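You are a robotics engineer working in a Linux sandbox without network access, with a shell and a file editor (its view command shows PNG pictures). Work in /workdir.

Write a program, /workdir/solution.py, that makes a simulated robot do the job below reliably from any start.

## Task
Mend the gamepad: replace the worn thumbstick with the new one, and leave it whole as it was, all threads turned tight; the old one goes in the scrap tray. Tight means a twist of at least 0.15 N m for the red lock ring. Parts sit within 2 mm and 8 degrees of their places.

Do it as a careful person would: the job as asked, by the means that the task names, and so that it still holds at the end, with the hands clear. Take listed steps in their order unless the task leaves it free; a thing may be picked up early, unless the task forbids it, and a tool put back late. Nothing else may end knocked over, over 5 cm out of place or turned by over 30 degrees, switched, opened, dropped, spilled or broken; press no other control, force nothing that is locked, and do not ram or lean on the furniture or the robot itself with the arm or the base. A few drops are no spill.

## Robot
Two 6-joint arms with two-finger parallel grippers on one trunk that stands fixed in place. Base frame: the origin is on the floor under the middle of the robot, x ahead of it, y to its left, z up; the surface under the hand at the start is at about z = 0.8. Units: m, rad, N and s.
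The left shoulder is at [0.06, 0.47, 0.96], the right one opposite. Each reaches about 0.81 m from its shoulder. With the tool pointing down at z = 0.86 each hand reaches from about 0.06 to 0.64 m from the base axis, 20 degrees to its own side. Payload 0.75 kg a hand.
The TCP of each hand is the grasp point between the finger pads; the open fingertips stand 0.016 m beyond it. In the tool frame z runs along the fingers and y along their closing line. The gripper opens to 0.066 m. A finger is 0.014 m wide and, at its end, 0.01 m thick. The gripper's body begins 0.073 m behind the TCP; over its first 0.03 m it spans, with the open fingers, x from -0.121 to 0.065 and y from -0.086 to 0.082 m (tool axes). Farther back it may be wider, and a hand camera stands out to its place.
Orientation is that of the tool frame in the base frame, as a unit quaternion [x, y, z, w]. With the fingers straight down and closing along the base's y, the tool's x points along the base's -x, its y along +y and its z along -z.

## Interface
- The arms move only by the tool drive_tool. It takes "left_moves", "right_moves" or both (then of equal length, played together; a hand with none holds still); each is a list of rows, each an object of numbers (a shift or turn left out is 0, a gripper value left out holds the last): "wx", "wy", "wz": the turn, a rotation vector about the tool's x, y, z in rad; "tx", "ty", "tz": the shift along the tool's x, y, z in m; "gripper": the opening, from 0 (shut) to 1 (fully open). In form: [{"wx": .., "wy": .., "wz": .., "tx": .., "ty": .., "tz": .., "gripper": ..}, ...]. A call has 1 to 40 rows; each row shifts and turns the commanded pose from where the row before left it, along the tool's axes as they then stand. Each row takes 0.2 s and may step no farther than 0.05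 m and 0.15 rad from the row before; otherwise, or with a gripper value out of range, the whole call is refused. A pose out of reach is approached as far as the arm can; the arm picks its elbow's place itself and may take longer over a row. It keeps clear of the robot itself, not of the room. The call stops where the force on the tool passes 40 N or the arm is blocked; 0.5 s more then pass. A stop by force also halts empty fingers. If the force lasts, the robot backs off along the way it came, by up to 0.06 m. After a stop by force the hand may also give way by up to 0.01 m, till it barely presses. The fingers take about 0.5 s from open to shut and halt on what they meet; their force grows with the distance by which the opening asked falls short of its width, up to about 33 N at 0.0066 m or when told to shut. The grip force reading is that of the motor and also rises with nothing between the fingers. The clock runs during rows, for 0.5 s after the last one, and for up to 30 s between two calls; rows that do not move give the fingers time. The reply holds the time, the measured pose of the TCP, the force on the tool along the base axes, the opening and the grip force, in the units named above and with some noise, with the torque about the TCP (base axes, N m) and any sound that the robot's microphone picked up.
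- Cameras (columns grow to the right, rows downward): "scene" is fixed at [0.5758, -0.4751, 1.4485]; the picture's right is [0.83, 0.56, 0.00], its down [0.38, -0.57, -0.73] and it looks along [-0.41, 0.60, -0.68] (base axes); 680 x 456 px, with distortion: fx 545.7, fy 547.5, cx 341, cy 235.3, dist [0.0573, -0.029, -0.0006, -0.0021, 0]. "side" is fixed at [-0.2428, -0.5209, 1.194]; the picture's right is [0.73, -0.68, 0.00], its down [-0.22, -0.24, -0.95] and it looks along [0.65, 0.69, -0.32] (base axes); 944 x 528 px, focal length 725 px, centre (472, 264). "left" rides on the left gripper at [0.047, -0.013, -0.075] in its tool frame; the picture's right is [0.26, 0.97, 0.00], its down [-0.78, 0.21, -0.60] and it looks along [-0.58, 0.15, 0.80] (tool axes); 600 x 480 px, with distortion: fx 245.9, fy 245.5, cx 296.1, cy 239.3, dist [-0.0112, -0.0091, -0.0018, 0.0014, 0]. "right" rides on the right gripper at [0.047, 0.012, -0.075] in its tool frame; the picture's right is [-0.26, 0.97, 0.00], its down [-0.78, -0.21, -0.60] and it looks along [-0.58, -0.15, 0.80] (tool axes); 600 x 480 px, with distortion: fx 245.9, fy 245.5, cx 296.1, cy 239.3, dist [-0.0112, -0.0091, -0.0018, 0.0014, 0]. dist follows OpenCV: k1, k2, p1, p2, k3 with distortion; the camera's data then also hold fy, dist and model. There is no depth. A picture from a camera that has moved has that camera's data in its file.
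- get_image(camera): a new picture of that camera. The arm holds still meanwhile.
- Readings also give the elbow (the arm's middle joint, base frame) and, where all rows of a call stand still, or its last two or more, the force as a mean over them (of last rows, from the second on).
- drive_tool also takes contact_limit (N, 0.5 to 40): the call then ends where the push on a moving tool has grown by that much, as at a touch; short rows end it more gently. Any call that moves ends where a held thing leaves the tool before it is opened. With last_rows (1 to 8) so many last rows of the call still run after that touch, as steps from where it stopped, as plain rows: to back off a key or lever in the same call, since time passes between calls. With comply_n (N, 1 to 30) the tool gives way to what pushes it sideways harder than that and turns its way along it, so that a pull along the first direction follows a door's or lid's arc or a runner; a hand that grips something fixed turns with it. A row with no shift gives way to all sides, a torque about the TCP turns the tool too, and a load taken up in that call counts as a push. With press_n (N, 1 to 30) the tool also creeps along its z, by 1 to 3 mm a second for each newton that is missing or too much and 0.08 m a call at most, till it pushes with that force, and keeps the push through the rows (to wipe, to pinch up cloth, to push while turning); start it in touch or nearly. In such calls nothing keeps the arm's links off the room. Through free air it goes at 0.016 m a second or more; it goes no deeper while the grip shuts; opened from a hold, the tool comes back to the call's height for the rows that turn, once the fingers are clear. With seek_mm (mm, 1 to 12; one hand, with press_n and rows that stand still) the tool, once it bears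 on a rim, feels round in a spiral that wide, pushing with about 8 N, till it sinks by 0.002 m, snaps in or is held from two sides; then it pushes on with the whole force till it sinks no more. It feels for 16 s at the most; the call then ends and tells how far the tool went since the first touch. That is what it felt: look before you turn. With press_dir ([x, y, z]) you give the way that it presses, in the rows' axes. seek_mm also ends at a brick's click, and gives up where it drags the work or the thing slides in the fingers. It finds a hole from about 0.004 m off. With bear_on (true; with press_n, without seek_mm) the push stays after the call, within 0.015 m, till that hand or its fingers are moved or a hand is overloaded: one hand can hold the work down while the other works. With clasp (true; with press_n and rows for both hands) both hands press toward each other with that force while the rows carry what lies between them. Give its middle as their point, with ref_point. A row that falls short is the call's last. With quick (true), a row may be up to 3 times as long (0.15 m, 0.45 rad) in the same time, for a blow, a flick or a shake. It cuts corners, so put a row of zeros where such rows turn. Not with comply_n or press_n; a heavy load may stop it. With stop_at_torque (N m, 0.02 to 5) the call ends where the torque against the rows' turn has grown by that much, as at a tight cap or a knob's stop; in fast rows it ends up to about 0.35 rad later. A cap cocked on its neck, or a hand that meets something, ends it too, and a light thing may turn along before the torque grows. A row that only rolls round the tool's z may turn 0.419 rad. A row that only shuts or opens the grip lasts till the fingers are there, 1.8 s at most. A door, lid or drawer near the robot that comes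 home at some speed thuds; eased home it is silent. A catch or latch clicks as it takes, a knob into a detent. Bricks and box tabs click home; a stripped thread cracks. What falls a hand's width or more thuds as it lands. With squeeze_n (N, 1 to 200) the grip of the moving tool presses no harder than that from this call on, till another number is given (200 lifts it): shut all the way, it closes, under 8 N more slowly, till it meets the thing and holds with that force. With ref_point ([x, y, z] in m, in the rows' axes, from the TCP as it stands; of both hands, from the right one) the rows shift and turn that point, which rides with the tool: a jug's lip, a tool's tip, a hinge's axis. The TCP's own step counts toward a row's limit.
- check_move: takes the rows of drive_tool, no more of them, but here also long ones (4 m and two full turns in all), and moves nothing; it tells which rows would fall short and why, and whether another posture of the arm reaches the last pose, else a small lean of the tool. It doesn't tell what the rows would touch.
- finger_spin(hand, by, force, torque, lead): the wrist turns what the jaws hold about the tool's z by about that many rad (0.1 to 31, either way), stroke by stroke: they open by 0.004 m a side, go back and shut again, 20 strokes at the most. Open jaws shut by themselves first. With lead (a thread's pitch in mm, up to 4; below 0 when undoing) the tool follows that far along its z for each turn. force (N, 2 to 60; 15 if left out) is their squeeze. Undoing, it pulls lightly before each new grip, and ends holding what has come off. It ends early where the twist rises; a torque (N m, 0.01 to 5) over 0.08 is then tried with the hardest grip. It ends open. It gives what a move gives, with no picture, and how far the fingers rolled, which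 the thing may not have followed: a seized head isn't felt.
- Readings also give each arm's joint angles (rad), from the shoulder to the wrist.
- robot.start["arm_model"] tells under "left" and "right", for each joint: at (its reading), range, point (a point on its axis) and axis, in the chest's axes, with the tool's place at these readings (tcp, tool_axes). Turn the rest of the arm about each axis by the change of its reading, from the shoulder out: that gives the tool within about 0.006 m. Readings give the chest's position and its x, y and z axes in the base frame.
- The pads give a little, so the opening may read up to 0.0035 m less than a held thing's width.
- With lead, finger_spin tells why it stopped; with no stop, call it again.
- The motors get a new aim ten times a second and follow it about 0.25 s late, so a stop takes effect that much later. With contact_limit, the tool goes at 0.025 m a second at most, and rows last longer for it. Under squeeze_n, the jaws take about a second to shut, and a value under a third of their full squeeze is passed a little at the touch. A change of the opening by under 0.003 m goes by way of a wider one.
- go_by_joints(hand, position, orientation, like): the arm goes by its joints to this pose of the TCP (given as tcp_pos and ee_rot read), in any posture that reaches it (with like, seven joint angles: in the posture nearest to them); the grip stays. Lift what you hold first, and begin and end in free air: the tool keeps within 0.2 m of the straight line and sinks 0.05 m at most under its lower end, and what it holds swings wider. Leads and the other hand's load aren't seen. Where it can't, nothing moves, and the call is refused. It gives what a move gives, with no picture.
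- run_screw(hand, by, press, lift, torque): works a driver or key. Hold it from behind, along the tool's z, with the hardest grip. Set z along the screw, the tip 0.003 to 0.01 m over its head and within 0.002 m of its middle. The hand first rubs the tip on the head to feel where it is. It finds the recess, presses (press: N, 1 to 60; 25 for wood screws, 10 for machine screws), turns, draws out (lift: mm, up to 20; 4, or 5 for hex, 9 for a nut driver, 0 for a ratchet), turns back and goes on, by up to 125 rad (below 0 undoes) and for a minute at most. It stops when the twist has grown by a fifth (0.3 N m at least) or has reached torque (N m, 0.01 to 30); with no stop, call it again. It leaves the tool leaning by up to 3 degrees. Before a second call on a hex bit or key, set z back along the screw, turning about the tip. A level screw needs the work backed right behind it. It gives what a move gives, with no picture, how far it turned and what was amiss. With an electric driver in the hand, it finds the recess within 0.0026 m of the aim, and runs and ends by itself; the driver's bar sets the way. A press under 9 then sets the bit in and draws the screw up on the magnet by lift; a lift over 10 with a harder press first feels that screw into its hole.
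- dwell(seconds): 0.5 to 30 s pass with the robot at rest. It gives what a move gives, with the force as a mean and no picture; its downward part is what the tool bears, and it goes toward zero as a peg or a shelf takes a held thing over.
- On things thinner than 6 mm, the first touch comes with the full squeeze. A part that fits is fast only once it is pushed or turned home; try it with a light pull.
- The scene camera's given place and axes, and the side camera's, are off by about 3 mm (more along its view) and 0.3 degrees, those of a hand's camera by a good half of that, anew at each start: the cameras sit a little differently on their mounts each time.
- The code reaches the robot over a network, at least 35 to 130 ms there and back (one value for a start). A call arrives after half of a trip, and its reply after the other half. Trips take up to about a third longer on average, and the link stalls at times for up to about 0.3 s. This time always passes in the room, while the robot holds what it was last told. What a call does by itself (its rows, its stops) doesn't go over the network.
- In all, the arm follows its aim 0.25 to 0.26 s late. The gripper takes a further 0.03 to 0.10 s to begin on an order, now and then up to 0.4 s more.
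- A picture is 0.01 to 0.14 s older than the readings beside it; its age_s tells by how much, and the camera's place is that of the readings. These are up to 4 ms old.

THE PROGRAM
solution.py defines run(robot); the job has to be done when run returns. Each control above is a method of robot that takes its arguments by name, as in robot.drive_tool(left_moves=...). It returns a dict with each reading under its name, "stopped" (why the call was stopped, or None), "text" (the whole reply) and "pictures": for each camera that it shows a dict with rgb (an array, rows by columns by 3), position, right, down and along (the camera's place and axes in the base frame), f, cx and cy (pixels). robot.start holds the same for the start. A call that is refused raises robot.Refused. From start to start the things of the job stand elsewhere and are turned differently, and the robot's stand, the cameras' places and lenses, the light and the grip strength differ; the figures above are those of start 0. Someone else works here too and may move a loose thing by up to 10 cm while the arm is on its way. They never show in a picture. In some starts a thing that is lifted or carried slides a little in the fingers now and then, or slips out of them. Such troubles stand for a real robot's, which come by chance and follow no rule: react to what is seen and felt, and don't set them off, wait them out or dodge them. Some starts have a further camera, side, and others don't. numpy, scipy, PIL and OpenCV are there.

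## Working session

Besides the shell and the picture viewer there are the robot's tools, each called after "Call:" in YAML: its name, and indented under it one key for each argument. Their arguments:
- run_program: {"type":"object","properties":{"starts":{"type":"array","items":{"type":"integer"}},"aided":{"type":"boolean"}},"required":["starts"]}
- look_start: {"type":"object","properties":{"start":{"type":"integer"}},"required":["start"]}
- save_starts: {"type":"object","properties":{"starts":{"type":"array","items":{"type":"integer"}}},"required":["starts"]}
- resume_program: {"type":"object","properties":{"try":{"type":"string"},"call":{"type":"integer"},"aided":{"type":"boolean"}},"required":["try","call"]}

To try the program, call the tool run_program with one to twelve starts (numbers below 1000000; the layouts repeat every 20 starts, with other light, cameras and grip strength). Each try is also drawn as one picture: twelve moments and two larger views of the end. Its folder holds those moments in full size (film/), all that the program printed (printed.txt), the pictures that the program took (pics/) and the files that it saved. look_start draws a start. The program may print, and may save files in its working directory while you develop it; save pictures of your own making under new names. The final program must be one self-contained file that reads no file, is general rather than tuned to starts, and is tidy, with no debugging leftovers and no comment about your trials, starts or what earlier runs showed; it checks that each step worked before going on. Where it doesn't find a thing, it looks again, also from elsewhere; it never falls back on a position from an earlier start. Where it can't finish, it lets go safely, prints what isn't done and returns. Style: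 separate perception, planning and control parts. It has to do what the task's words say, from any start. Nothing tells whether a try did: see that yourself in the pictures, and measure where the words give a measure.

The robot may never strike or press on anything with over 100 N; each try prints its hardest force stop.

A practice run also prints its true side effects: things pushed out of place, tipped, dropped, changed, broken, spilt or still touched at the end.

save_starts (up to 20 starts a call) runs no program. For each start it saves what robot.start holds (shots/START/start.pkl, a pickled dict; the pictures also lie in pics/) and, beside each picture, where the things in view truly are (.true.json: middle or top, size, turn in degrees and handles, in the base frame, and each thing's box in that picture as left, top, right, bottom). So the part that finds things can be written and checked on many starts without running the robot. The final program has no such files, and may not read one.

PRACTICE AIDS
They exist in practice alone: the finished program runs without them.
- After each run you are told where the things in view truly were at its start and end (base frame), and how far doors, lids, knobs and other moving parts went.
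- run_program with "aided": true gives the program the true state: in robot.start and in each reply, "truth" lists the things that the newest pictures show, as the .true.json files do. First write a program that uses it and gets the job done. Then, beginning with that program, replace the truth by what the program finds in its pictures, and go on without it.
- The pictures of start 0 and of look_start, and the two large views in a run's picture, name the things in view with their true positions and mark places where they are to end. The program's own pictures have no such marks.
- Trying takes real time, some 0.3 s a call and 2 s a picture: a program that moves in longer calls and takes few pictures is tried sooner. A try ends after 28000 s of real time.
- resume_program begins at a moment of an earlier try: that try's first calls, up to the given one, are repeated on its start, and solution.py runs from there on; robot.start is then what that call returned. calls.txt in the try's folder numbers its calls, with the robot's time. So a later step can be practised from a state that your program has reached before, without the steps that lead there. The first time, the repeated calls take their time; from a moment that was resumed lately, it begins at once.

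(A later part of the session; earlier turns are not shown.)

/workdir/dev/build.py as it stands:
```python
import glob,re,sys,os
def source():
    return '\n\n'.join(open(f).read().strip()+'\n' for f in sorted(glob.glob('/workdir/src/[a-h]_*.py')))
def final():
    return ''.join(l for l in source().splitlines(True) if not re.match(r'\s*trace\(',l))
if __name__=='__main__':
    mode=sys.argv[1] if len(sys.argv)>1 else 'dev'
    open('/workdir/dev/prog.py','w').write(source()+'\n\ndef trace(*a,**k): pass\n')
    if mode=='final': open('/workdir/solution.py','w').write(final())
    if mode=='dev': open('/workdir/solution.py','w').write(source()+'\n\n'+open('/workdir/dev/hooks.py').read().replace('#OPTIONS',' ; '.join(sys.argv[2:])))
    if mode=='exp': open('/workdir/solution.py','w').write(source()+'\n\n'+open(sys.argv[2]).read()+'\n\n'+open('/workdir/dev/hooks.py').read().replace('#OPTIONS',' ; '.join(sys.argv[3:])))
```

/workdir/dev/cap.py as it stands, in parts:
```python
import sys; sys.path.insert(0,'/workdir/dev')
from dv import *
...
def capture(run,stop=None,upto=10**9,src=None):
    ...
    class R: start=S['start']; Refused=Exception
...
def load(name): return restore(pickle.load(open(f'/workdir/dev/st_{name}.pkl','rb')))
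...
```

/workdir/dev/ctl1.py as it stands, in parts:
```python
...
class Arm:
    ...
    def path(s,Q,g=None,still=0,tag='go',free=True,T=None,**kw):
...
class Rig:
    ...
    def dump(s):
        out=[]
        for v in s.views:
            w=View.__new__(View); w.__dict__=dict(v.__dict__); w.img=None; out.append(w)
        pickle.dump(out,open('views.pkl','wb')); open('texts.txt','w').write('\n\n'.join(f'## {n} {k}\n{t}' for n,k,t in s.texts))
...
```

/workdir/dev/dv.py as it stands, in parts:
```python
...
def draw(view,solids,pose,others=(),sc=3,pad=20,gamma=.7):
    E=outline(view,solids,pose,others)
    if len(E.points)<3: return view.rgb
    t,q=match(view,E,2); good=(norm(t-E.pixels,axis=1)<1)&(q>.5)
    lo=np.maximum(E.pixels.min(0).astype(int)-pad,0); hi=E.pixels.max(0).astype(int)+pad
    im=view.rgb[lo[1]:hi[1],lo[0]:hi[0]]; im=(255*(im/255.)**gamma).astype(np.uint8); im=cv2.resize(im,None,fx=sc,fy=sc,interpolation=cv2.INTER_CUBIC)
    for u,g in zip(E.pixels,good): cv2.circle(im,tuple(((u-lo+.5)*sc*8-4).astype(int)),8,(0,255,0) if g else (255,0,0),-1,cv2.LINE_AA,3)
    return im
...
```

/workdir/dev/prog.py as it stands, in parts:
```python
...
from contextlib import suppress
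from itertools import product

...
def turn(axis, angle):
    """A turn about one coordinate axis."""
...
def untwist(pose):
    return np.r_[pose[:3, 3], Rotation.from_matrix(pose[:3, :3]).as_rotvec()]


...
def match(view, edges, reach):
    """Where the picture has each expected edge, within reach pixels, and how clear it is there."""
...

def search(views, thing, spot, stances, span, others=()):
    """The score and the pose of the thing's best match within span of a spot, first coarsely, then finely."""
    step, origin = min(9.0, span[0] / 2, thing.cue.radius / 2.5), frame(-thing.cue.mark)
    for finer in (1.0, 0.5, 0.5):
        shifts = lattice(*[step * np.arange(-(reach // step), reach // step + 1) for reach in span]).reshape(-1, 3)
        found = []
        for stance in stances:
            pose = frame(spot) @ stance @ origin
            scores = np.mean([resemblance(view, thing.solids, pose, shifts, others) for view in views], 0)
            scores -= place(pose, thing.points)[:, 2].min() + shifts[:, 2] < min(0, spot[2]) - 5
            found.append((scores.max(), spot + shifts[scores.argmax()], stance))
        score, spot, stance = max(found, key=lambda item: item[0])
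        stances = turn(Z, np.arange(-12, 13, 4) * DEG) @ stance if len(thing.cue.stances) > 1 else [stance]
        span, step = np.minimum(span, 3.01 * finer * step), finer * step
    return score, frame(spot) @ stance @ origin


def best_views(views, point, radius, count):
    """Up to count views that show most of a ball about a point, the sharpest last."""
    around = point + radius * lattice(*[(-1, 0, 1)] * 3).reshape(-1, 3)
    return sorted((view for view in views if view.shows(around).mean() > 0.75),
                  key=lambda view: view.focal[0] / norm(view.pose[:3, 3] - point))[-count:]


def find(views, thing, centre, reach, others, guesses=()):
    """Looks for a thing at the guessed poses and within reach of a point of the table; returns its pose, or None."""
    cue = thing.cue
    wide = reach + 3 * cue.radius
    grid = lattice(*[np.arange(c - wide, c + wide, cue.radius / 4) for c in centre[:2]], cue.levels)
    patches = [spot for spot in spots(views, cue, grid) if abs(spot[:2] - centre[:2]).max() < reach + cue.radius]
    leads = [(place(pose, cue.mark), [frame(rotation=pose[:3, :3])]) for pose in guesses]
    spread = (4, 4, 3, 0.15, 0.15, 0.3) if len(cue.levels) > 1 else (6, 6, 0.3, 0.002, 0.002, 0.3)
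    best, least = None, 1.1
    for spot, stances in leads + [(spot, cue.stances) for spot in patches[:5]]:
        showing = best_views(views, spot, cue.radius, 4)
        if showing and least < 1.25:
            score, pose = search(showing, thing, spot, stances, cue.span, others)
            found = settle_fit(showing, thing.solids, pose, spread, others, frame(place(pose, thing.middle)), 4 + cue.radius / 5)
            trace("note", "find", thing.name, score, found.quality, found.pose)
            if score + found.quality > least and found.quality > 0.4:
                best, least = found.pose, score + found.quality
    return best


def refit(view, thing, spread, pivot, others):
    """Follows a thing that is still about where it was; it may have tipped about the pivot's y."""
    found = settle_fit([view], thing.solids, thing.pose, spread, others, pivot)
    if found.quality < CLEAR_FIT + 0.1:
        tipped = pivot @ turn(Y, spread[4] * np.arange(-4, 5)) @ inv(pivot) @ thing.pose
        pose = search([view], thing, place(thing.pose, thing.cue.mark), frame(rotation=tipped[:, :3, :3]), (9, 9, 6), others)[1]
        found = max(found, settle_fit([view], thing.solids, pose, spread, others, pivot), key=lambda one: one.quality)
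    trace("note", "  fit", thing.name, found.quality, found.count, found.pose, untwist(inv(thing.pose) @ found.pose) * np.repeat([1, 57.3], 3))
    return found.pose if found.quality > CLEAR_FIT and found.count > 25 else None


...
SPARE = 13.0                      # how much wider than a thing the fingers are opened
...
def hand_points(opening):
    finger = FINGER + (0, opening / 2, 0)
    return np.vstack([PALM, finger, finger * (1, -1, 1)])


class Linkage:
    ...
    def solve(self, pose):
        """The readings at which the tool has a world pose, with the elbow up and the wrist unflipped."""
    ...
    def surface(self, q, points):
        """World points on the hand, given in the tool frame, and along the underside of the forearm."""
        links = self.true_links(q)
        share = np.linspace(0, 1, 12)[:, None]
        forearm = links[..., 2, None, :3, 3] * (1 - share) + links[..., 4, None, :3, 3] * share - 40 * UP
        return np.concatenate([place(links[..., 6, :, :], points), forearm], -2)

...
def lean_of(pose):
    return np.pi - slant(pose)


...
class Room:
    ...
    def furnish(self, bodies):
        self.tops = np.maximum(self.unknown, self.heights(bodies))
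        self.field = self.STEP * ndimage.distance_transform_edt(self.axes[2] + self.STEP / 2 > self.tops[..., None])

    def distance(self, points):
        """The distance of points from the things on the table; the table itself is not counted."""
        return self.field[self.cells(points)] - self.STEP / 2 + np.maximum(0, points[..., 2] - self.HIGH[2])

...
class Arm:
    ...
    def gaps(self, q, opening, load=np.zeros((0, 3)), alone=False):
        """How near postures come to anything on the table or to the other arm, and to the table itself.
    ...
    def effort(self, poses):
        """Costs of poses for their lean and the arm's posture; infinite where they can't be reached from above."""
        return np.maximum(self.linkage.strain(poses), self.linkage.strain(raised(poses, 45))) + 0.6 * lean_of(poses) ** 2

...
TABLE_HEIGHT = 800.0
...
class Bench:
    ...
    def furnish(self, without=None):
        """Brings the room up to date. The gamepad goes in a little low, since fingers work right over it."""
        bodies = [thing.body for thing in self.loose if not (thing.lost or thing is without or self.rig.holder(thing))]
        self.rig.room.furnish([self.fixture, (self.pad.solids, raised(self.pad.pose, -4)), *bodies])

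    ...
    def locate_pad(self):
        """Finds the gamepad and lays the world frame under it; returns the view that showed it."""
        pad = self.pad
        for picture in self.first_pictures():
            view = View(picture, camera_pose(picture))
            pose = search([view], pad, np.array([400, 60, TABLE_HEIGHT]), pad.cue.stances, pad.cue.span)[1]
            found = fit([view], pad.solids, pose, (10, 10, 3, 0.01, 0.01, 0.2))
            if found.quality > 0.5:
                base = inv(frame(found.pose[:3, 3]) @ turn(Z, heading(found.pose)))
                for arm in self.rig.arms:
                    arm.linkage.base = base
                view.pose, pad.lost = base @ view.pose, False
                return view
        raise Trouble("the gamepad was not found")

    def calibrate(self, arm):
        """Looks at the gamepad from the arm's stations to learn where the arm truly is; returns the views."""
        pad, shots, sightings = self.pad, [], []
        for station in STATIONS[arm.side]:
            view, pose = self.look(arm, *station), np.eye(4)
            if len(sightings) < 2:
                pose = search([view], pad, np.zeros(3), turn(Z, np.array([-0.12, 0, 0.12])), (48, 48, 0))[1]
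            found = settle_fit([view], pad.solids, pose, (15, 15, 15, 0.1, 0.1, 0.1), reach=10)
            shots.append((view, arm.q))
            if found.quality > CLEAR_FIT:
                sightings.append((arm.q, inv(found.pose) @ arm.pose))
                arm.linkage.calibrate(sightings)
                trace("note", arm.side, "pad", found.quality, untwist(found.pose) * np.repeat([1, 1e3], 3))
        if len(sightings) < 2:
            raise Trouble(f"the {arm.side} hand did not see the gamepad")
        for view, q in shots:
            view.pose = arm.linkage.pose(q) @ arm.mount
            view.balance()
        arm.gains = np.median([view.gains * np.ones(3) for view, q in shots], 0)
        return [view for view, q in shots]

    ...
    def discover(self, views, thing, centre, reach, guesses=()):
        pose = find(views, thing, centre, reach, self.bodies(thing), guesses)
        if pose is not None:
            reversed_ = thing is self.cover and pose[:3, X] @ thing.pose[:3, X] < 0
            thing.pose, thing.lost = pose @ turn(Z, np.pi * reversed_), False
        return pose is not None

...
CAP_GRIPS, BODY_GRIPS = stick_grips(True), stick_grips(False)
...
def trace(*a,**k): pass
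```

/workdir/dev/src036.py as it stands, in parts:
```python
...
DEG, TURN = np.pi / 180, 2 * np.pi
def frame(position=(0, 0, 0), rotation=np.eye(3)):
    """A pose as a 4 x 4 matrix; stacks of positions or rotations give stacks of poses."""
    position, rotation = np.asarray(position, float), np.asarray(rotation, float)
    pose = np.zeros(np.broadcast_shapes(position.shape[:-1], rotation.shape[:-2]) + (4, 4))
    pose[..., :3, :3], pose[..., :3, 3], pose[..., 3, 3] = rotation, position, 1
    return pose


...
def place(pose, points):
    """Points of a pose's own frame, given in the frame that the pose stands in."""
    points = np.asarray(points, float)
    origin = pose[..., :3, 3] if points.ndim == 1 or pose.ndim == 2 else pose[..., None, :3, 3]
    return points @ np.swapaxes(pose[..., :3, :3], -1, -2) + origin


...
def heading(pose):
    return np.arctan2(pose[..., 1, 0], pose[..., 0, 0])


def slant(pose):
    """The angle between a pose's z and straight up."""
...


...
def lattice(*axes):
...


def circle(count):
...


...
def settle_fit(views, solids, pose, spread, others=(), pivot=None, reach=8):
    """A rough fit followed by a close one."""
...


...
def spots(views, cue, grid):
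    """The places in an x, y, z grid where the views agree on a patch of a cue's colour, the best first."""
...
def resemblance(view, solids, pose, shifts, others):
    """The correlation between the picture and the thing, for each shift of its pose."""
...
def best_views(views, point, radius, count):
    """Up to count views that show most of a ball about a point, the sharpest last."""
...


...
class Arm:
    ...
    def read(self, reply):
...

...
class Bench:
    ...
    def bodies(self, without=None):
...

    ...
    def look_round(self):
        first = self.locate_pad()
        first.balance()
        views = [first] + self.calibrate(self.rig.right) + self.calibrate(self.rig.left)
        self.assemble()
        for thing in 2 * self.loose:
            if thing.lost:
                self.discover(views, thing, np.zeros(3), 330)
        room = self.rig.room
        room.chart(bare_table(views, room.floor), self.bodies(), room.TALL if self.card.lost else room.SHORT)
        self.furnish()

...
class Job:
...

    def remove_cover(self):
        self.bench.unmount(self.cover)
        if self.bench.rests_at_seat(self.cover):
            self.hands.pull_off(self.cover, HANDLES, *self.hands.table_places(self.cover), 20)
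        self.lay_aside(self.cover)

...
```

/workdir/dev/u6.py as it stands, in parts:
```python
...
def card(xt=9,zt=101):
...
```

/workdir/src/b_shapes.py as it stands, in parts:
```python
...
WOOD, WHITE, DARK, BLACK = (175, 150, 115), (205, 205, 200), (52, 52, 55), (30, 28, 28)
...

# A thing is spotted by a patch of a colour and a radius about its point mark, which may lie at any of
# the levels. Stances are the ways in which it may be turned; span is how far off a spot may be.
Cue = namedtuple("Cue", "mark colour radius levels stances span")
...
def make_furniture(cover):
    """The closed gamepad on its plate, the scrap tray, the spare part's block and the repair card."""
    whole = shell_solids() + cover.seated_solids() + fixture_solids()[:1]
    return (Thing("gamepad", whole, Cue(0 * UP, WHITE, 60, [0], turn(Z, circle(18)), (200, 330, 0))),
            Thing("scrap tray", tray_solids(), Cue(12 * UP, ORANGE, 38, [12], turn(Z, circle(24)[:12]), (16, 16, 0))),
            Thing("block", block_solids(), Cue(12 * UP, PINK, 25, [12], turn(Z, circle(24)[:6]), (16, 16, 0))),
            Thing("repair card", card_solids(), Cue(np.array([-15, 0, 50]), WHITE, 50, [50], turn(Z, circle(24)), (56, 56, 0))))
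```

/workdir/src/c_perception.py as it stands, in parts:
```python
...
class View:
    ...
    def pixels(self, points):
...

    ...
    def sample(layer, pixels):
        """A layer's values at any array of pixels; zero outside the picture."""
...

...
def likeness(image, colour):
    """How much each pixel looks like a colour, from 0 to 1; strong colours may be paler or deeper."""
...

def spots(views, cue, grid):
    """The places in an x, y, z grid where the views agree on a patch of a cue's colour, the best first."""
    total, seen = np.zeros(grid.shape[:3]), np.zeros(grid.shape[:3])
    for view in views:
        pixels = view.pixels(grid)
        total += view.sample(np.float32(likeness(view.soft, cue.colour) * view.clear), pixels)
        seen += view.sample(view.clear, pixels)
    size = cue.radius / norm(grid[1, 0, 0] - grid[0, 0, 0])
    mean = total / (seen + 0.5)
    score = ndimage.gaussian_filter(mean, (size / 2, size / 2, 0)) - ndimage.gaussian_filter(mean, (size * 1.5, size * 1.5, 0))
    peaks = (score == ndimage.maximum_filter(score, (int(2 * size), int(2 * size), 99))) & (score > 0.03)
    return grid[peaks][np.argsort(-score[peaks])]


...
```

```bash
cd /workdir && cat > dev/capsurv.py <<'E'
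import sys; sys.path.insert(0,'/workdir/dev')
from cap import *
import os
src=open('/workdir/dev/src036.py').read().replace("for thing in 2 * self.loose:","for thing in 2 * self.loose[:3]:")
for run in sys.argv[1:]:
    S=capture(run,stop='remove_cover',src=src)
    S['truth']={t['name']:t for t in S['start'].get('truth',[])}
    pickle.dump(S,open(f'/workdir/dev/st_s{run.split("start")[1]}.pkl','wb'))
E
(python dev/capsurv.py 035_start0 035_start17 035_start3 035_start14 036_start101 036_start102 & python dev/capsurv.py 036_start104 036_start108 036_start111 036_start112 036_start116 036_start119; wait); ls dev/st_*; cat > dev/t2.py <<'E'
import sys; sys.path.insert(0,'/workdir/dev')
from cap import *
for name,vs,spot in (('s116',slice(0,8),(-62,-200,12)),('s119',slice(0,8),(-41,-87,24)),('119',slice(47,50),(-41,-87,24)),('s102',slice(0,8),(28,-150,12))):
    J,V=load(name); b=J.bench; T=b.new; V=V[vs]
    grid=lattice(*[np.arange(c-30,c+30,2.5) for c in spot[:2]],T.cue.levels); sp=spots(V,T.cue,grid); print(name,sp[:2])
    sp=sp[0]; views=best_views(V,sp,10,4); print([ (v.n,v.side) for v in views])
    shifts=lattice(*[4.*np.arange(-2,3)]*3).reshape(-1,3); R=[]
    for st in T.cue.stances:
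        pose=frame(sp)@st@frame(-T.cue.mark)
        sc=np.array([resemblance(v,T.solids,pose,shifts,b.bodies(T)) for v in views]); m=sc.mean(0)
        m-=place(pose,T.points)[:,2].min()+shifts[:,2]<-5
        k=m.argmax(); R.append((m[k],sc[:,k],frame(shifts[k])@pose))
    R.sort(key=lambda r:-r[0])
    for m,sc,p in R[:8]:
        f=settle_fit(views,T.solids,p,(4,4,3,.15,.15,.3),b.bodies(T),frame(place(p,T.middle)),6)
        print(f'  {m:.2f}',sc,p[:3,3],f'h{heading(p)/DEG:.0f} s{slant(p)/DEG:.0f}', f'-> q{f.quality:.2f} n{f.count}',place(f.pose,T.middle),f's{slant(f.pose)/DEG:.0f}')
E
python dev/t2.py
```

```text
dev/st_102.pkl
dev/st_119.pkl
dev/st_s0.pkl
dev/st_s101.pkl
dev/st_s102.pkl
dev/st_s104.pkl
dev/st_s108.pkl
dev/st_s111.pkl
dev/st_s112.pkl
dev/st_s116.pkl
dev/st_s119.pkl
dev/st_s14.pkl
dev/st_s17.pkl
dev/st_s3.pkl
s116 [[ -57.  -200.    15. ]
 [ -64.5 -172.5   45. ]]
[(14, 'left'), (9, 'right'), (5, 'right'), (7, 'right')]
  0.56 [0.58 0.54 0.66 0.48] [ -39.62 -226.11    2.35] h120 s70 -> q0.40 n92 [ -49.06 -210.43    9.49] s75
  0.55 [0.47 0.58 0.63 0.5 ] [ -30.37 -218.35    2.35] h140 s70 -> q0.41 n89 [ -48.94 -209.95    7.91] s69
  0.54 [0.66 0.44 0.63 0.44] [ -42.5  -167.96   11.  ] h-120 s90 -> q0.79 n200 [ -51.28 -185.79   10.48] s86
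  0.53 [0.58 0.54 0.53 0.48] [ -50.96 -234.24    2.35] h100 s70 -> q0.51 n118 [ -61.11 -215.85    8.5 ] s80
  0.52 [0.52 0.54 0.51 0.5 ] [ -63.04 -234.24    2.35] h80 s70 -> q0.51 n126 [ -62.12 -215.83    8.11] s80
  0.50 [0.53 0.47 0.54 0.47] [ -46.96 -169.76    2.35] h-100 s70 -> q0.78 n200 [ -51.31 -185.78   10.38] s85
  0.50 [0.62 0.42 0.51 0.46] [ -46.58 -167.56    7.  ] h-100 s90 -> q0.79 n201 [ -51.29 -185.78   10.42] s85
  0.50 [0.31 0.57 0.63 0.49] [ -35.29 -214.22   -0.78] h140 s50 -> q0.32 n110 [ -46.44 -205.69   10.14] s70
s119 [[-46.  -89.5  27. ]]
[(7, 'right'), (5, 'right'), (18, 'left'), (3, 'right')]
  0.72 [0.73 0.73 0.64 0.78] [-31.83 -64.95   7.22] h-120 s50 -> q0.39 n138 [-39.67 -76.63  17.76] s54
  0.71 [0.72 0.75 0.62 0.75] [-24.29 -71.28   7.22] h-140 s50 -> q0.37 n143 [-36.99 -79.51  18.55] s48
  0.71 [0.64 0.77 0.63 0.79] [ -31.83 -114.05    7.22] h120 s50 -> q0.73 n233 [ -42.18 -100.53   15.84] s52
  0.70 [0.71 0.69 0.64 0.74] [-41.08 -61.59   7.22] h-100 s50 -> q0.36 n178 [-43.18 -72.78  21.15] s65
  0.69 [0.66 0.79 0.63 0.68] [ -41.08 -117.41    7.22] h100 s50 -> q0.73 n234 [ -42.16 -100.52   15.83] s52
  0.68 [0.57 0.72 0.64 0.79] [ -43.28 -104.9     1.47] h100 s25 -> q0.73 n233 [ -42.16 -100.52   15.83] s52
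  0.67 [0.58 0.7  0.65 0.76] [ -38.18 -103.04   -2.53] h120 s25 -> q0.73 n233 [ -42.14 -100.49   15.7 ] s52
  0.66 [0.58 0.74 0.65 0.68] [ -48.72 -104.9    -2.53] h80 s25 -> q0.60 n260 [ -42.27 -100.7    16.17] s53
119 [[-48.5 -87.   21. ]
 [-41.  -59.5  63. ]]
[(286, 'left'), (288, 'left'), (290, 'left')]
  0.68 [0.63 0.64 0.75] [-21.87 -64.65  12.35] h-140 s70 -> q0.27 n113 [-38.2  -79.27  16.74] s57
  0.66 [0.67 0.63 0.69] [-26.79 -68.78   1.22] h-140 s50 -> q0.39 n113 [-38.47 -81.11  11.71] s46
  0.65 [0.59 0.65 0.7 ] [-21.87 -77.31   1.22] h-160 s50 -> q0.39 n110 [-38.29 -81.42  11.68] s46
  0.64 [0.64 0.65 0.63] [-20.16 -87.     1.22] h180 s50 -> q0.39 n113 [-38.46 -87.17   9.12] s40
  0.62 [0.58 0.66 0.62] [-15.83 -75.11  12.35] h-160 s70 -> q0.31 n141 [-36.61 -83.27  15.43] s57
  0.62 [0.69 0.63 0.53] [-21.87 -96.69   1.22] h160 s50 -> q0.32 n151 [-39.23 -91.61  10.51] s44
  0.61 [0.65 0.57 0.62] [-39.58 -59.09   5.22] h-100 s50 -> q0.33 n118 [-45.23 -74.6   11.79] s50
  0.61 [0.59 0.56 0.69] [-42.46 -52.76  12.35] h-100 s70 -> q0.32 n124 [-45.94 -74.24  12.16] s51
s102 [[  28.  -150.     9. ]
 [  -2.  -152.5   63. ]]
[(5, 'right'), (9, 'right'), (7, 'right'), (3, 'right')]
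  0.52 [0.58 0.53 0.44 0.54] [   1.37 -172.35    4.35] h40 s70 -> q0.78 n198 [  13.68 -160.14   10.27] s89
  0.52 [0.64 0.45 0.44 0.53] [  -6.77 -166.65   13.  ] h20 s90 -> q0.78 n198 [  13.61 -160.15   10.41] s90
  0.52 [0.61 0.5  0.37 0.6 ] [  -4.67 -161.89    4.35] h20 s70 -> q0.78 n198 [  13.67 -160.14   10.29] s90
  0.52 [0.61 0.49 0.47 0.51] [  -0.34 -173.78    9.  ] h40 s90 -> q0.78 n198 [  13.7  -160.13   10.19] s89
  0.51 [0.5  0.58 0.51 0.44] [  41.38 -180.11    4.35] h120 s70 -> q0.31 n180 [  32.85 -160.77    7.82] s58
  0.50 [0.52 0.54 0.43 0.5 ] [  41.38 -123.89    4.35] h-120 s70 -> q0.29 n161 [  33.55 -140.1     4.63] s66
  0.47 [0.44 0.5  0.4  0.54] [  58.77 -150.      4.35] h180 s70 -> q0.49 n159 [  40.22 -141.33   11.7 ] s93
  0.47 [0.44 0.54 0.46 0.43] [  21.96 -184.24    4.35] h80 s70 -> q0.27 n227 [  25.28 -163.41    4.8 ] s64
```

```bash
cd /workdir && python - <<'E'
p='src/c_perception.py'; s=open(p).read()
a=s.index('def search('); b=s.index('def best_views')
s=s[:a]+'''def scan(views, thing, spot, stances, span, step, others):
    """For each stance the score and the pose of the thing's best match within span of a spot, the best first."""
    shifts = lattice(*[step * np.arange(-(reach // step), reach // step + 1) for reach in span]).reshape(-1, 3)
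    found = []
    for stance in stances:
        pose = frame(spot, stance[:3, :3]) @ frame(-thing.cue.mark)
        scores = np.mean([resemblance(view, thing.solids, pose, shifts, others) for view in views], 0)
        scores -= place(pose, thing.points)[:, 2].min() + shifts[:, 2] < min(0, spot[2]) - 5
        found.append((scores.max(), frame(shifts[scores.argmax()]) @ pose))
    return sorted(found, key=lambda match: -match[0])


def search(views, thing, spot, stances, span, others=()):
    """Yields a thing's matches near a spot, refined: the best first, and each turned unlike those before."""
    step, tried = min(9.0, span[0] / 2, thing.cue.radius / 2.5), []
    spins = turn(Z, np.arange(-12, 13, 4) * DEG if len(thing.cue.stances) > 1 else np.zeros(1))
    for score, pose in scan(views, thing, spot, stances, span, step, others):
        if all(norm(untwist(inv(pose) @ earlier)[3:]) > 0.55 for earlier in tried):
            tried.append(pose)
            for finer in (step, step / 2):
                score, pose = scan(views, thing, place(pose, thing.cue.mark), spins @ pose,
                                   np.minimum(span, 3.01 * finer), finer, others)[0]
            yield score, pose


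'''+s[b:]
a=s.index('    leads = [(place(pose, cue.mark)'); b=s.index('def refit(')
s=s[:a]+'''    leads = [(place(pose, cue.mark), [pose]) for pose in guesses] + [(spot, cue.stances) for spot in patches[:6]]
    spread = (4, 4, 3, 0.15, 0.15, 0.3) if len(cue.levels) > 1 else (6, 6, 0.3, 0.002, 0.002, 0.3)
    best, least = None, 1.1
    for spot, stances in leads:
        showing = best_views(views, spot, cue.radius, 4)
        for score, pose in islice(search(showing, thing, spot, stances, cue.span, others), 9 if showing else 0):
            if score < 0.4:
                break
            found = settle_fit(showing, thing.solids, pose, spread, others, frame(place(pose, thing.middle)), 4 + cue.radius / 5)
            trace("note", "find", thing.name, score, found.quality, found.pose)
            if score + found.quality > least and found.quality > 0.5:
                best, least = found.pose, score + found.quality
                if least > 1.22 and found.quality > 0.63:
                    return best
    return best


'''+s[b:]
s=s.replace('''        pose = search([view], thing, place(thing.pose, thing.cue.mark), frame(rotation=tipped[:, :3, :3]), (9, 9, 6), others)[1]''','''        pose = next(search([view], thing, place(thing.pose, thing.cue.mark), tipped, (9, 9, 6), others))[1]''')
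open(p,'w').write(s)
p='src/f_bench.py'; s=open(p).read()
s=s.replace('pose = search([view], pad, np.array([400, 60, TABLE_HEIGHT]), pad.cue.stances, pad.cue.span)[1]','pose = next(search([view], pad, np.array([400, 60, TABLE_HEIGHT]), pad.cue.stances, pad.cue.span))[1]')
s=s.replace('pose = search([view], pad, np.zeros(3), turn(Z, np.array([-0.12, 0, 0.12])), (48, 48, 0))[1]','pose = next(search([view], pad, np.zeros(3), turn(Z, np.array([-0.12, 0, 0.12])), (48, 48, 0)))[1]')
open(p,'w').write(s)
p='src/a_geometry.py'; s=open(p).read()
s=s.replace('from itertools import product','from itertools import islice, product')
open(p,'w').write(s)
E
python dev/build.py lib; cat > dev/t3.py <<'E'
import sys; sys.path.insert(0,'/workdir/dev')
from cap import *
import prog
log=[]
prog.trace=lambda *a: log.append(a)
for name in sys.argv[1:]:
    J,V=load(name); b=J.bench; S=pickle.load(open(f'/workdir/dev/st_{name}.pkl','rb')); tr=S['truth']; c=np.r_[tr['black oval cover']['centre'][:2],.8]
    for t in b.loose: t.lost=True
    out=name
    for T,key in ((b.card,'repair card'),(b.tray,'scrap tray'),(b.block,'spare part block'),(b.new,'new thumbstick')):
        log.clear(); t0=time.time(); ok=b.discover(V[:8],T,np.zeros(3),330)
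        best=max(log,key=lambda l:l[3]+l[4]) if log else [0]*5
        wrong=[l[3]+l[4] for l in log if norm(l[5][:3,3]-best[5][:3,3])>8]
        err=norm((place(T.pose,T.middle)-(np.array(tr[key]['centre'])-c)*1e3)[:2]) if ok else -1
        out+=f' | {key[-5:]} e{err:.0f} {best[3]:.2f}+{best[4]:.2f} wrong{max(wrong+[0]):.2f} n{len(log)} {time.time()-t0:.0f}s'
    print(out,flush=True)
E
(python dev/t3.py s0 s101 s102 s104 s108 s111 & python dev/t3.py s112 s116 s119 s14 s17 s3; wait)
cat > dev/t4.py <<'E'
import sys; sys.path.insert(0,'/workdir/dev')
from cap import *
J,V=load('102'); b=J.bench; T=b.new; b.furnish(T); G=BODY_GRIPS.poses; P=T.pose@G
for a in J.rig.arms:
    q=a.linkage.solve(P); e=a.effort(P); gap,h=a.gaps(q,T.width+SPARE,alone=True)
    for k in np.flatnonzero(np.isfinite(e)):
        pts=a.linkage.surface(q[k],hand_points(T.width+SPARE)); hand=hand_points(T.width+SPARE); al=np.full(len(pts),10.); al[:len(hand)]=np.clip((16-hand[:,2])/6,0,10)
        d=J.rig.room.distance(pts)-al; j=d.argmin()
        if h[k]>-3: print(a.side,k,f'lean{lean_of(P[k])/DEG:.0f} e{e[k]:.1f} gap{gap[k]:.1f} h{h[k]:.1f}',pts[j],hand[j] if j<len(hand) else 'arm')
print(b.card.pose[:3,3])
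r=J.rig.room; im=np.dstack([np.clip(r.tops*2,0,255),r.unknown*4,r.bare*60]).astype(np.uint8)[::-1,::-1]; cv2.imwrite('/workdir/pics/a.png',np.hstack([cv2.resize(im,(720,500),interpolation=0),cv2.resize(V[3].rgb[...,::-1],(625,500))]))
E
python dev/t4.py
```

```text
s112 |  card e1 0.56+0.67 wrong0.00 n1 1s |  tray e3 0.70+0.63 wrong0.00 n4 2s | block e0 0.60+0.76 wrong0.00 n1 1s | stick e1 0.56+0.83 wrong0.00 n1 4s
s0 |  card e1 0.66+0.65 wrong0.90 n5 3s |  tray e1 0.70+0.80 wrong0.00 n1 0s | block e0 0.59+0.78 wrong0.00 n1 1s | stick e0 0.72+0.88 wrong0.00 n1 4s
s101 |  card e-1 0.42+0.51 wrong0.93 n26 15s |  tray e2 0.66+0.77 wrong0.00 n1 0s | block e0 0.61+0.71 wrong0.00 n1 1s | stick e0 0.58+0.75 wrong0.00 n1 4s
s116 |  card e-1 0.50+0.48 wrong0.78 n12 5s |  tray e2 0.65+0.81 wrong0.00 n1 1s | block e-1 0.44+0.61 wrong0.95 n4 2s | stick e1 0.59+0.78 wrong0.97 n7 19s
s119 |  card e2 0.67+0.67 wrong0.00 n1 1s |  tray e2 0.64+0.67 wrong0.00 n1 0s | block e0 0.56+0.65 wrong0.00 n2 2s | stick e1 0.74+0.74 wrong1.23 n3 6s
s102 |  card e-1 0.58+0.41 wrong0.96 n20 12s |  tray e3 0.68+0.64 wrong0.00 n1 0s | block e0 0.60+0.73 wrong0.00 n1 1s | stick e1 0.59+0.80 wrong0.00 n1 4s
s104 |  card e2 0.60+0.68 wrong0.94 n15 5s |  tray e3 0.66+0.61 wrong0.00 n4 1s | block e0 0.51+0.78 wrong0.00 n1 1s | stick e1 0.62+0.86 wrong0.00 n1 4s
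s14 |  card e3 0.51+0.67 wrong1.02 n22 10s |  tray e2 0.72+0.84 wrong0.00 n1 1s | block e1 0.56+0.67 wrong0.00 n1 1s | stick e1 0.70+0.81 wrong0.00 n1 4s
s108 |  card e2 0.61+0.75 wrong0.84 n6 3s |  tray e2 0.68+0.65 wrong0.00 n3 1s | block e-1 0.51+0.24 wrong0.65 n3 2s | stick e0 0.74+0.89 wrong0.00 n1 4s
s17 |  card e2 0.63+0.76 wrong0.00 n1 2s |  tray e1 0.68+0.72 wrong0.00 n1 1s | block e0 0.55+0.66 wrong1.14 n6 3s | stick e0 0.74+0.91 wrong0.00 n1 4s
s111 |  card e4 0.63+0.62 wrong0.72 n8 5s |  tray e2 0.69+0.71 wrong0.00 n1 1s | block e1 0.63+0.74 wrong0.00 n1 1s | stick e1 0.75+0.86 wrong0.00 n1 3s
s3 |  card e2 0.51+0.66 wrong0.83 n16 10s |  tray e1 0.67+0.84 wrong0.00 n1 1s | block e0 0.57+0.78 wrong0.00 n1 1s | stick e0 0.68+0.79 wrong0.00 n1 4s
left 30 lean35 e0.8 gap-11.5 h6.8 [  90.53 -197.21   90.23] [ -7.2  76.  -72. ]
left 32 lean35 e0.8 gap-11.5 h6.8 [  85.71 -139.11   69.03] [-21.6  -25.33 -72.  ]
left 38 lean15 e0.7 gap-11.5 h8.5 [  87.98 -198.96   92.3 ] [ 21.6  76.  -72. ]
left 40 lean15 e0.8 gap-11.5 h8.5 [  85.54 -159.5    86.32] [-36.   -42.22 -72.  ]
right 38 lean15 e0.2 gap-11.5 h8.5 [  88.   -198.97   92.3 ] [ 21.6  76.  -72. ]
right 40 lean15 e0.0 gap-11.5 h8.5 [  85.56 -159.51   86.32] [-36.   -42.22 -72.  ]
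right 46 lean1 e0.1 gap-3.0 h9.8 [  80.01 -204.42   99.9 ] [ 36.  76. -72.]
right 48 lean1 e0.0 gap-8.5 h9.8 [  85.74 -200.39   99.96] [-36. -76. -72.]
[  80.95 -209.92   -0.42]
```

View /workdir/pics/a.png

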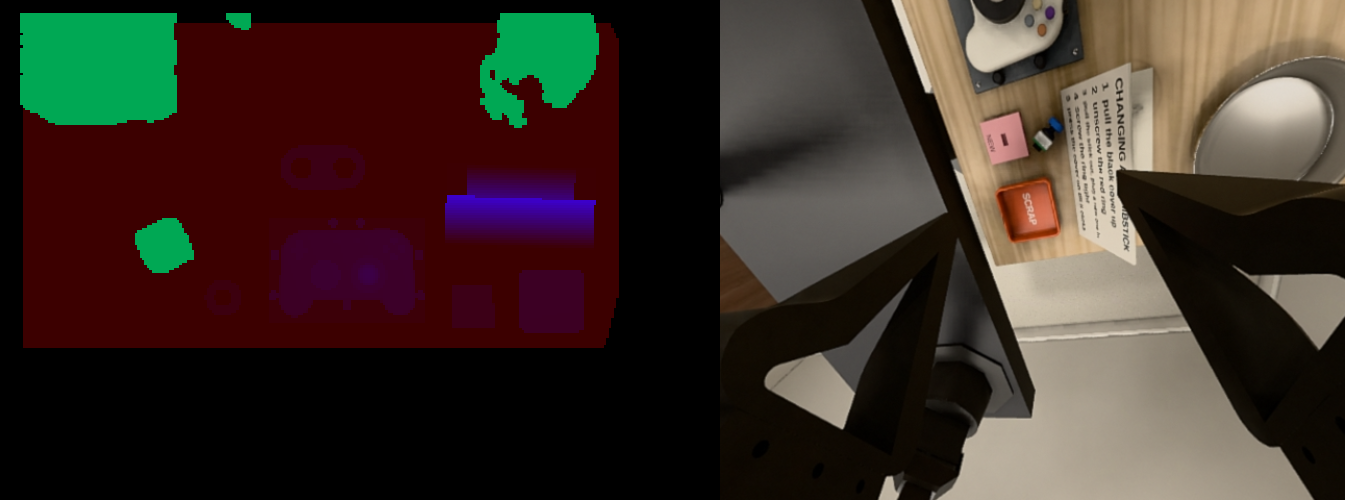

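```bash
cd /workdir && cat > dev/t5.py <<'E'
import sys; sys.path.insert(0,'/workdir/dev')
from cap import *
import prog
prog.trace=lambda *a: print('   ',f'{a[3]:.2f} {a[4]:.2f}',a[5][:3,3],round(heading(a[5])/DEG))
ims=[]
for name in sys.argv[1:]:
    J,V=load(name); b=J.bench; S=pickle.load(open(f'/workdir/dev/st_{name}.pkl','rb')); tr=S['truth']; c=np.r_[tr['black oval cover']['centre'][:2],.8]
    T=b.card; t=tr['repair card']; P=frame((np.array(t['centre'])-c)*(1e3,1e3,0))@turn(Z,(t['yaw']+90)*DEG)
    for x in b.loose: x.lost=True
    print(name,P[:3,3],t['yaw']+90); cue=T.cue
    grid=lattice(*[np.arange(-480,480,cue.radius/4)]*2,cue.levels); print(spots(V[:8],cue,grid)[:8,:2].tolist())
    vs=best_views(V[:8],place(P,cue.mark),50,4); print([v.n for v in vs],[round(float(resemblance(v,T.solids,P,np.zeros((1,3)),b.bodies(T))[0]),2) for v in vs],settle_fit(vs,T.solids,P,(6,6,.3,.002,.002,.3),b.bodies(T),None,14)[1:])
    ims+=[cv2.resize(draw(v,T.solids,P,b.bodies(T),sc=1,pad=600),(375,300)) for v in V[:4]]
cv2.imwrite('/workdir/pics/a.png',np.vstack([np.hstack(ims[i:i+4]) for i in range(0,len(ims),4)])[...,::-1])
E
python dev/t5.py s101 s116 s102
```

```text
s101 [  91. -204.    0.] 6.0
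[[307.5, 370.0], [82.5, -217.5], [-67.5, -367.5], [-92.5, 470.0], [-30.0, 70.0], [357.5, -92.5], [-5.0, -67.5], [470.0, 107.5]]
[12, 5, 9, 7] [0.39, 0.67, 0.53, 0.65] (np.float32(0.7633586), 550)
s116 [  86. -210.    0.] 1.0
[[-130.0, 207.5], [-280.0, 470.0], [307.5, 357.5], [-130.0, -80.0], [-130.0, -405.0], [82.5, -267.5], [-142.5, -280.0], [357.5, -42.5]]
[12, 5, 9, 7] [0.25, 0.62, 0.39, 0.49] (np.float32(0.78946507), 516)
s102 [  83. -210.    0.] -2.0
[[320.0, 370.0], [70.0, -267.5], [-55.0, -367.5], [-92.5, 470.0], [357.5, -67.5], [-30.0, 70.0], [-17.5, -67.5], [470.0, 120.0]]
[12, 5, 9, 7] [0.36, 0.7, 0.57, 0.62] (np.float32(0.729741), 591)
```

View /workdir/pics/a.png

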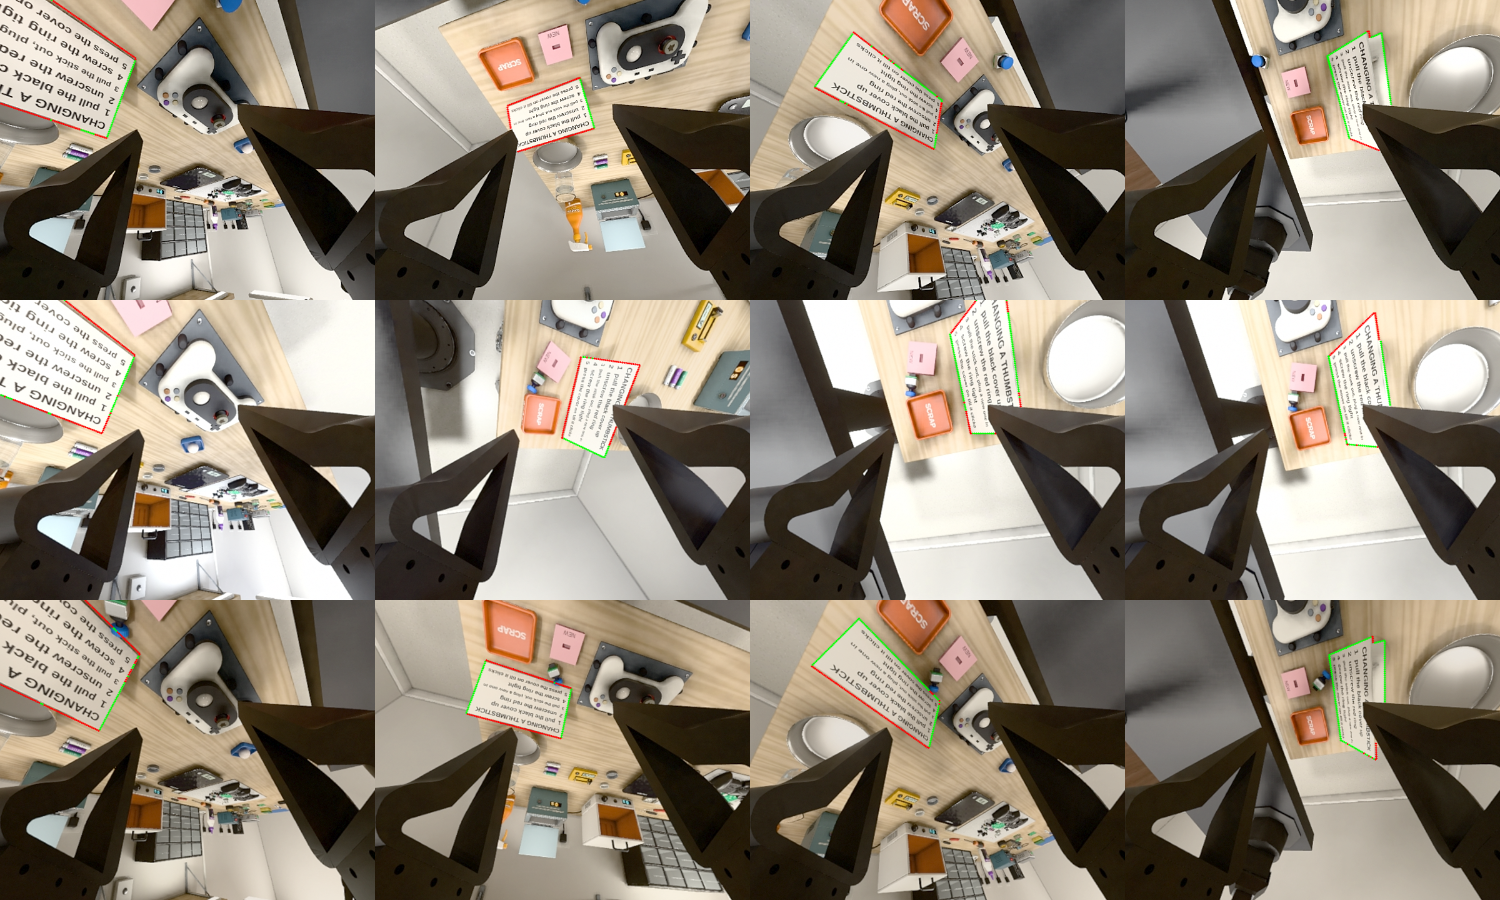

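```bash
cd /workdir && cat > dev/t6.py <<'E'
import sys; sys.path.insert(0,'/workdir/dev')
from cap import *
for name,sp in (('s101',(82.5,-217.5,50)),('s116',(82.5,-267.5,50)),('s102',(70,-267.5,50))):
    J,V=load(name); b=J.bench; T=b.card; sp=np.array(sp)
    for x in b.loose: x.lost=True
    vs=best_views(V[:8],sp,50,4); print(name,[v.n for v in vs])
    for sc,p in scan(vs,T,sp,T.cue.stances,T.cue.span,9,b.bodies(T))[:3]: print('  coarse',round(sc,2),p[:3,3],round(heading(p)/DEG))
    for sc,p in islice(search(vs,T,sp,T.cue.stances,T.cue.span,b.bodies(T)),2):
        f=settle_fit(vs,T.solids,p,(6,6,.3,.002,.002,.3),b.bodies(T),frame(place(p,T.middle)),14)
        print('  fine',round(sc,2),p[:3,3],round(heading(p)/DEG),'fit',round(f.quality,2),f.pose[:3,3],round(heading(f.pose)/DEG))
        for k in range(2):
            f=settle_fit(vs,T.solids,f.pose,(6,6,.3,.002,.002,.3),b.bodies(T),frame(place(p,T.middle)),14); print('     again',round(f.quality,2),f.pose[:3,3])
E
python dev/t6.py
```

```text
s101 [12, 5, 9, 7]
  coarse 0.5 [  88.5 -262.5    0. ] 0
  coarse 0.49 [  94.5 -253.5    0. ] 180
  coarse 0.48 [  96.99 -249.62    0.  ] 15
  fine 0.53 [ 101.85 -260.41    0.  ] 8 fit 0.37 [  95.18 -262.57   -0.27] 6
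     again 0.37 [  95.76 -264.74   -0.51]
     again 0.37 [  96.55 -269.17   -0.69]
  fine 0.54 [  99.15 -260.09    0.  ] -172 fit 0.37 [  98.01 -260.18    0.06] -174
     again 0.37 [  97.93 -259.48    0.14]
     again 0.37 [  97.84 -258.83    0.26]
s116 [12, 5]
  coarse 0.43 [  94.5 -267.5    0. ] 180
  coarse 0.42 [  98.89 -260.11    0.  ] -135
  coarse 0.42 [  87.99 -272.62    0.  ] 15
  fine 0.44 [  90.15 -269.59    0.  ] -172 fit 0.34 [  92.52 -273.1    -0.01] -176
     again 0.34 [  92.56 -273.08   -0.04]
     again 0.34 [  92.57 -273.12   -0.08]
  fine 0.46 [ 103.39 -264.61    0.  ] -135 fit 0.14 [ 101.18 -271.66    0.01] -139
     again 0.14 [ 103.22 -280.85    0.05]
     again 0.13 [ 102.32 -281.86    0.05]
s102 [12, 5, 7]
  coarse 0.57 [  85.  -267.5    0. ] 0
  coarse 0.55 [  91.  -267.5    0. ] 180
  coarse 0.55 [  91.51 -254.62    0.  ] 165
  fine 0.57 [  85. -272.    0.] 0 fit 0.32 [  78.62 -272.73   -0.16] -2
     again 0.33 [  78.78 -272.91   -0.29]
     again 0.33 [  78.98 -272.92   -0.44]
  fine 0.58 [  91.04 -270.95    0.  ] 176 fit 0.41 [  82.36 -270.17    0.44] 178
     again 0.42 [  82.03 -271.22    0.97]
     again 0.41 [  81.82 -271.6     1.52]
```

```bash
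cd /workdir && python - <<'E'
p='src/c_perception.py'; s=open(p).read()
s=s.replace('''def spots(views, cue, grid):''','''def lettering(image):
    """Which pixels belong to thin dark strokes on white."""
    paper = cv2.morphologyEx(image, cv2.MORPH_CLOSE, np.ones((9, 9), np.uint8))
    return (paper[..., 0] > 230) & (paper[..., 0] - image[..., 0] > 70) & (norm(image[..., 1:], axis=-1) < 20)


def spots(views, cue, grid):''')
s=s.replace('''        pixels = view.pixels(grid)
        total += view.sample(np.float32(likeness(view.soft, cue.colour) * view.clear), pixels)''','''        pixels = view.pixels(grid)
        layer = likeness(view.soft, cue.colour) if cue.colour else 3 * lettering(view.image)
        total += view.sample(np.float32(layer * view.clear), pixels)''')
open(p,'w').write(s)
p='src/b_shapes.py'; s=open(p).read()
s=s.replace('''Cue(np.array([-15, 0, 50]), WHITE, 50, [50], turn(Z, circle(24)), (56, 56, 0))''','''Cue(np.array([-20, 0, 50]), None, 60, [50], turn(Z, circle(24)), (27, 27, 0))''')
s=s.replace('''# A thing is spotted by a patch of a colour and a radius about its point mark, which may lie at any of
# the levels.''','''# A thing is spotted by a patch of a colour (or of lettering) and a radius about its point mark, which may lie at any of
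# the levels.''')
open(p,'w').write(s)
E
python dev/build.py lib; python dev/t5.py s101 s116 s102 s3 s14 s111 | cut -c1-110; (python dev/t3.py s0 s101 s102 s104 s108 s111 & python dev/t3.py s112 s116 s119 s14 s17 s3; wait)
```

```text
s101 [  91. -204.    0.] 6.0
[[300.0, 465.0], [75.0, -180.0], [255.0, 75.0], [450.0, 255.0], [465.0, -315.0], [30.0, 45.0], [165.0, 210.0],
[12, 5, 9, 7] [0.39, 0.67, 0.53, 0.65] (np.float32(0.7633586), 550)
s116 [  86. -210.    0.] 1.0
[[285.0, 465.0], [90.0, -240.0], [375.0, 225.0], [285.0, -90.0], [465.0, -300.0], [30.0, 45.0], [-120.0, 420.0
[12, 5, 9, 7] [0.25, 0.62, 0.39, 0.49] (np.float32(0.78946507), 516)
s102 [  83. -210.    0.] -2.0
[[285.0, 465.0], [90.0, -225.0], [30.0, 60.0], [300.0, -90.0], [405.0, 240.0], [465.0, -315.0], [180.0, 225.0]
[12, 5, 9, 7] [0.36, 0.7, 0.57, 0.62] (np.float32(0.729741), 591)
s3 [  86. -208.    0.] -2.0
[[75.0, -195.0], [30.0, 45.0], [225.0, 375.0], [135.0, 465.0], [285.0, -75.0], [255.0, 465.0], [420.0, -225.0]
[12, 5, 9, 7] [0.36, 0.67, 0.43, 0.46] (np.float32(0.66229016), 547)
s14 [  89. -207.    0.] -1.0
[[285.0, 465.0], [90.0, -240.0], [465.0, -300.0], [420.0, 240.0], [30.0, 45.0], [345.0, 270.0], [330.0, 135.0]
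[12, 5, 9, 7] [0.36, 0.71, 0.43, 0.52] (np.float32(0.6994228), 544)
s111 [  88. -212.    0.] 6.0
[[75.0, -210.0], [285.0, 465.0], [285.0, -105.0], [30.0, 45.0]]
[5, 9, 7] [0.69, 0.69, 0.55] (np.float32(0.62790275), 430)
s0 |  card e1 0.65+0.64 wrong0.00 n1 1s |  tray e1 0.70+0.80 wrong0.00 n1 0s | block e0 0.59+0.78 wrong0.00 n1 1s | stick e0 0.72+0.88 wrong0.00 n1 4s
s112 |  card e1 0.59+0.74 wrong0.60 n2 2s |  tray e3 0.70+0.63 wrong0.00 n4 1s | block e0 0.60+0.76 wrong0.00 n1 1s | stick e1 0.56+0.83 wrong0.00 n1 3s
s101 |  card e2 0.55+0.76 wrong0.00 n1 1s |  tray e2 0.66+0.77 wrong0.00 n1 0s | block e0 0.61+0.71 wrong0.00 n1 1s | stick e0 0.58+0.75 wrong0.00 n1 4s
s102 |  card e2 0.60+0.68 wrong0.00 n1 1s |  tray e3 0.66+0.64 wrong0.00 n1 1s | block e0 0.60+0.73 wrong0.00 n1 1s | stick e1 0.58+0.78 wrong0.00 n1 4s
s104 |  card e2 0.59+0.71 wrong0.00 n1 1s |  tray e3 0.66+0.61 wrong0.00 n4 1s | block e0 0.51+0.78 wrong0.00 n1 1s | stick e1 0.62+0.86 wrong0.00 n1 4s
s116 |  card e-1 0.44+0.17 wrong0.59 n6 7s |  tray e2 0.65+0.81 wrong0.00 n1 1s | block e-1 0.44+0.61 wrong0.95 n4 2s | stick e1 0.59+0.78 wrong0.97 n7 18s
s108 |  card e2 0.61+0.75 wrong0.00 n1 1s |  tray e2 0.68+0.65 wrong0.00 n3 1s | block e-1 0.51+0.24 wrong0.65 n3 2s | stick e0 0.74+0.89 wrong0.00 n1 4s
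s119 |  card e2 0.61+0.73 wrong0.00 n1 1s |  tray e2 0.64+0.67 wrong0.00 n1 0s | block e0 0.56+0.65 wrong0.00 n2 2s | stick e1 0.74+0.74 wrong1.23 n3 6s
s14 |  card e3 0.54+0.69 wrong0.00 n1 1s |  tray e2 0.72+0.84 wrong0.00 n1 1s | block e1 0.56+0.67 wrong0.00 n1 1s | stick e1 0.70+0.81 wrong0.00 n1 4s
s111 |  card e4 0.63+0.62 wrong0.60 n9 7s |  tray e2 0.69+0.71 wrong0.00 n1 1s | block e1 0.63+0.74 wrong0.00 n1 1s | stick e1 0.75+0.86 wrong0.00 n1 3s
s17 |  card e3 0.61+0.69 wrong0.00 n1 1s |  tray e1 0.67+0.72 wrong0.00 n1 1s | block e0 0.55+0.66 wrong1.14 n6 3s | stick e0 0.74+0.91 wrong0.00 n1 4s
s3 |  card e2 0.50+0.66 wrong0.79 n5 4s |  tray e1 0.67+0.84 wrong0.00 n1 1s | block e0 0.57+0.78 wrong0.00 n1 1s | stick e0 0.68+0.79 wrong0.00 n1 4s
```

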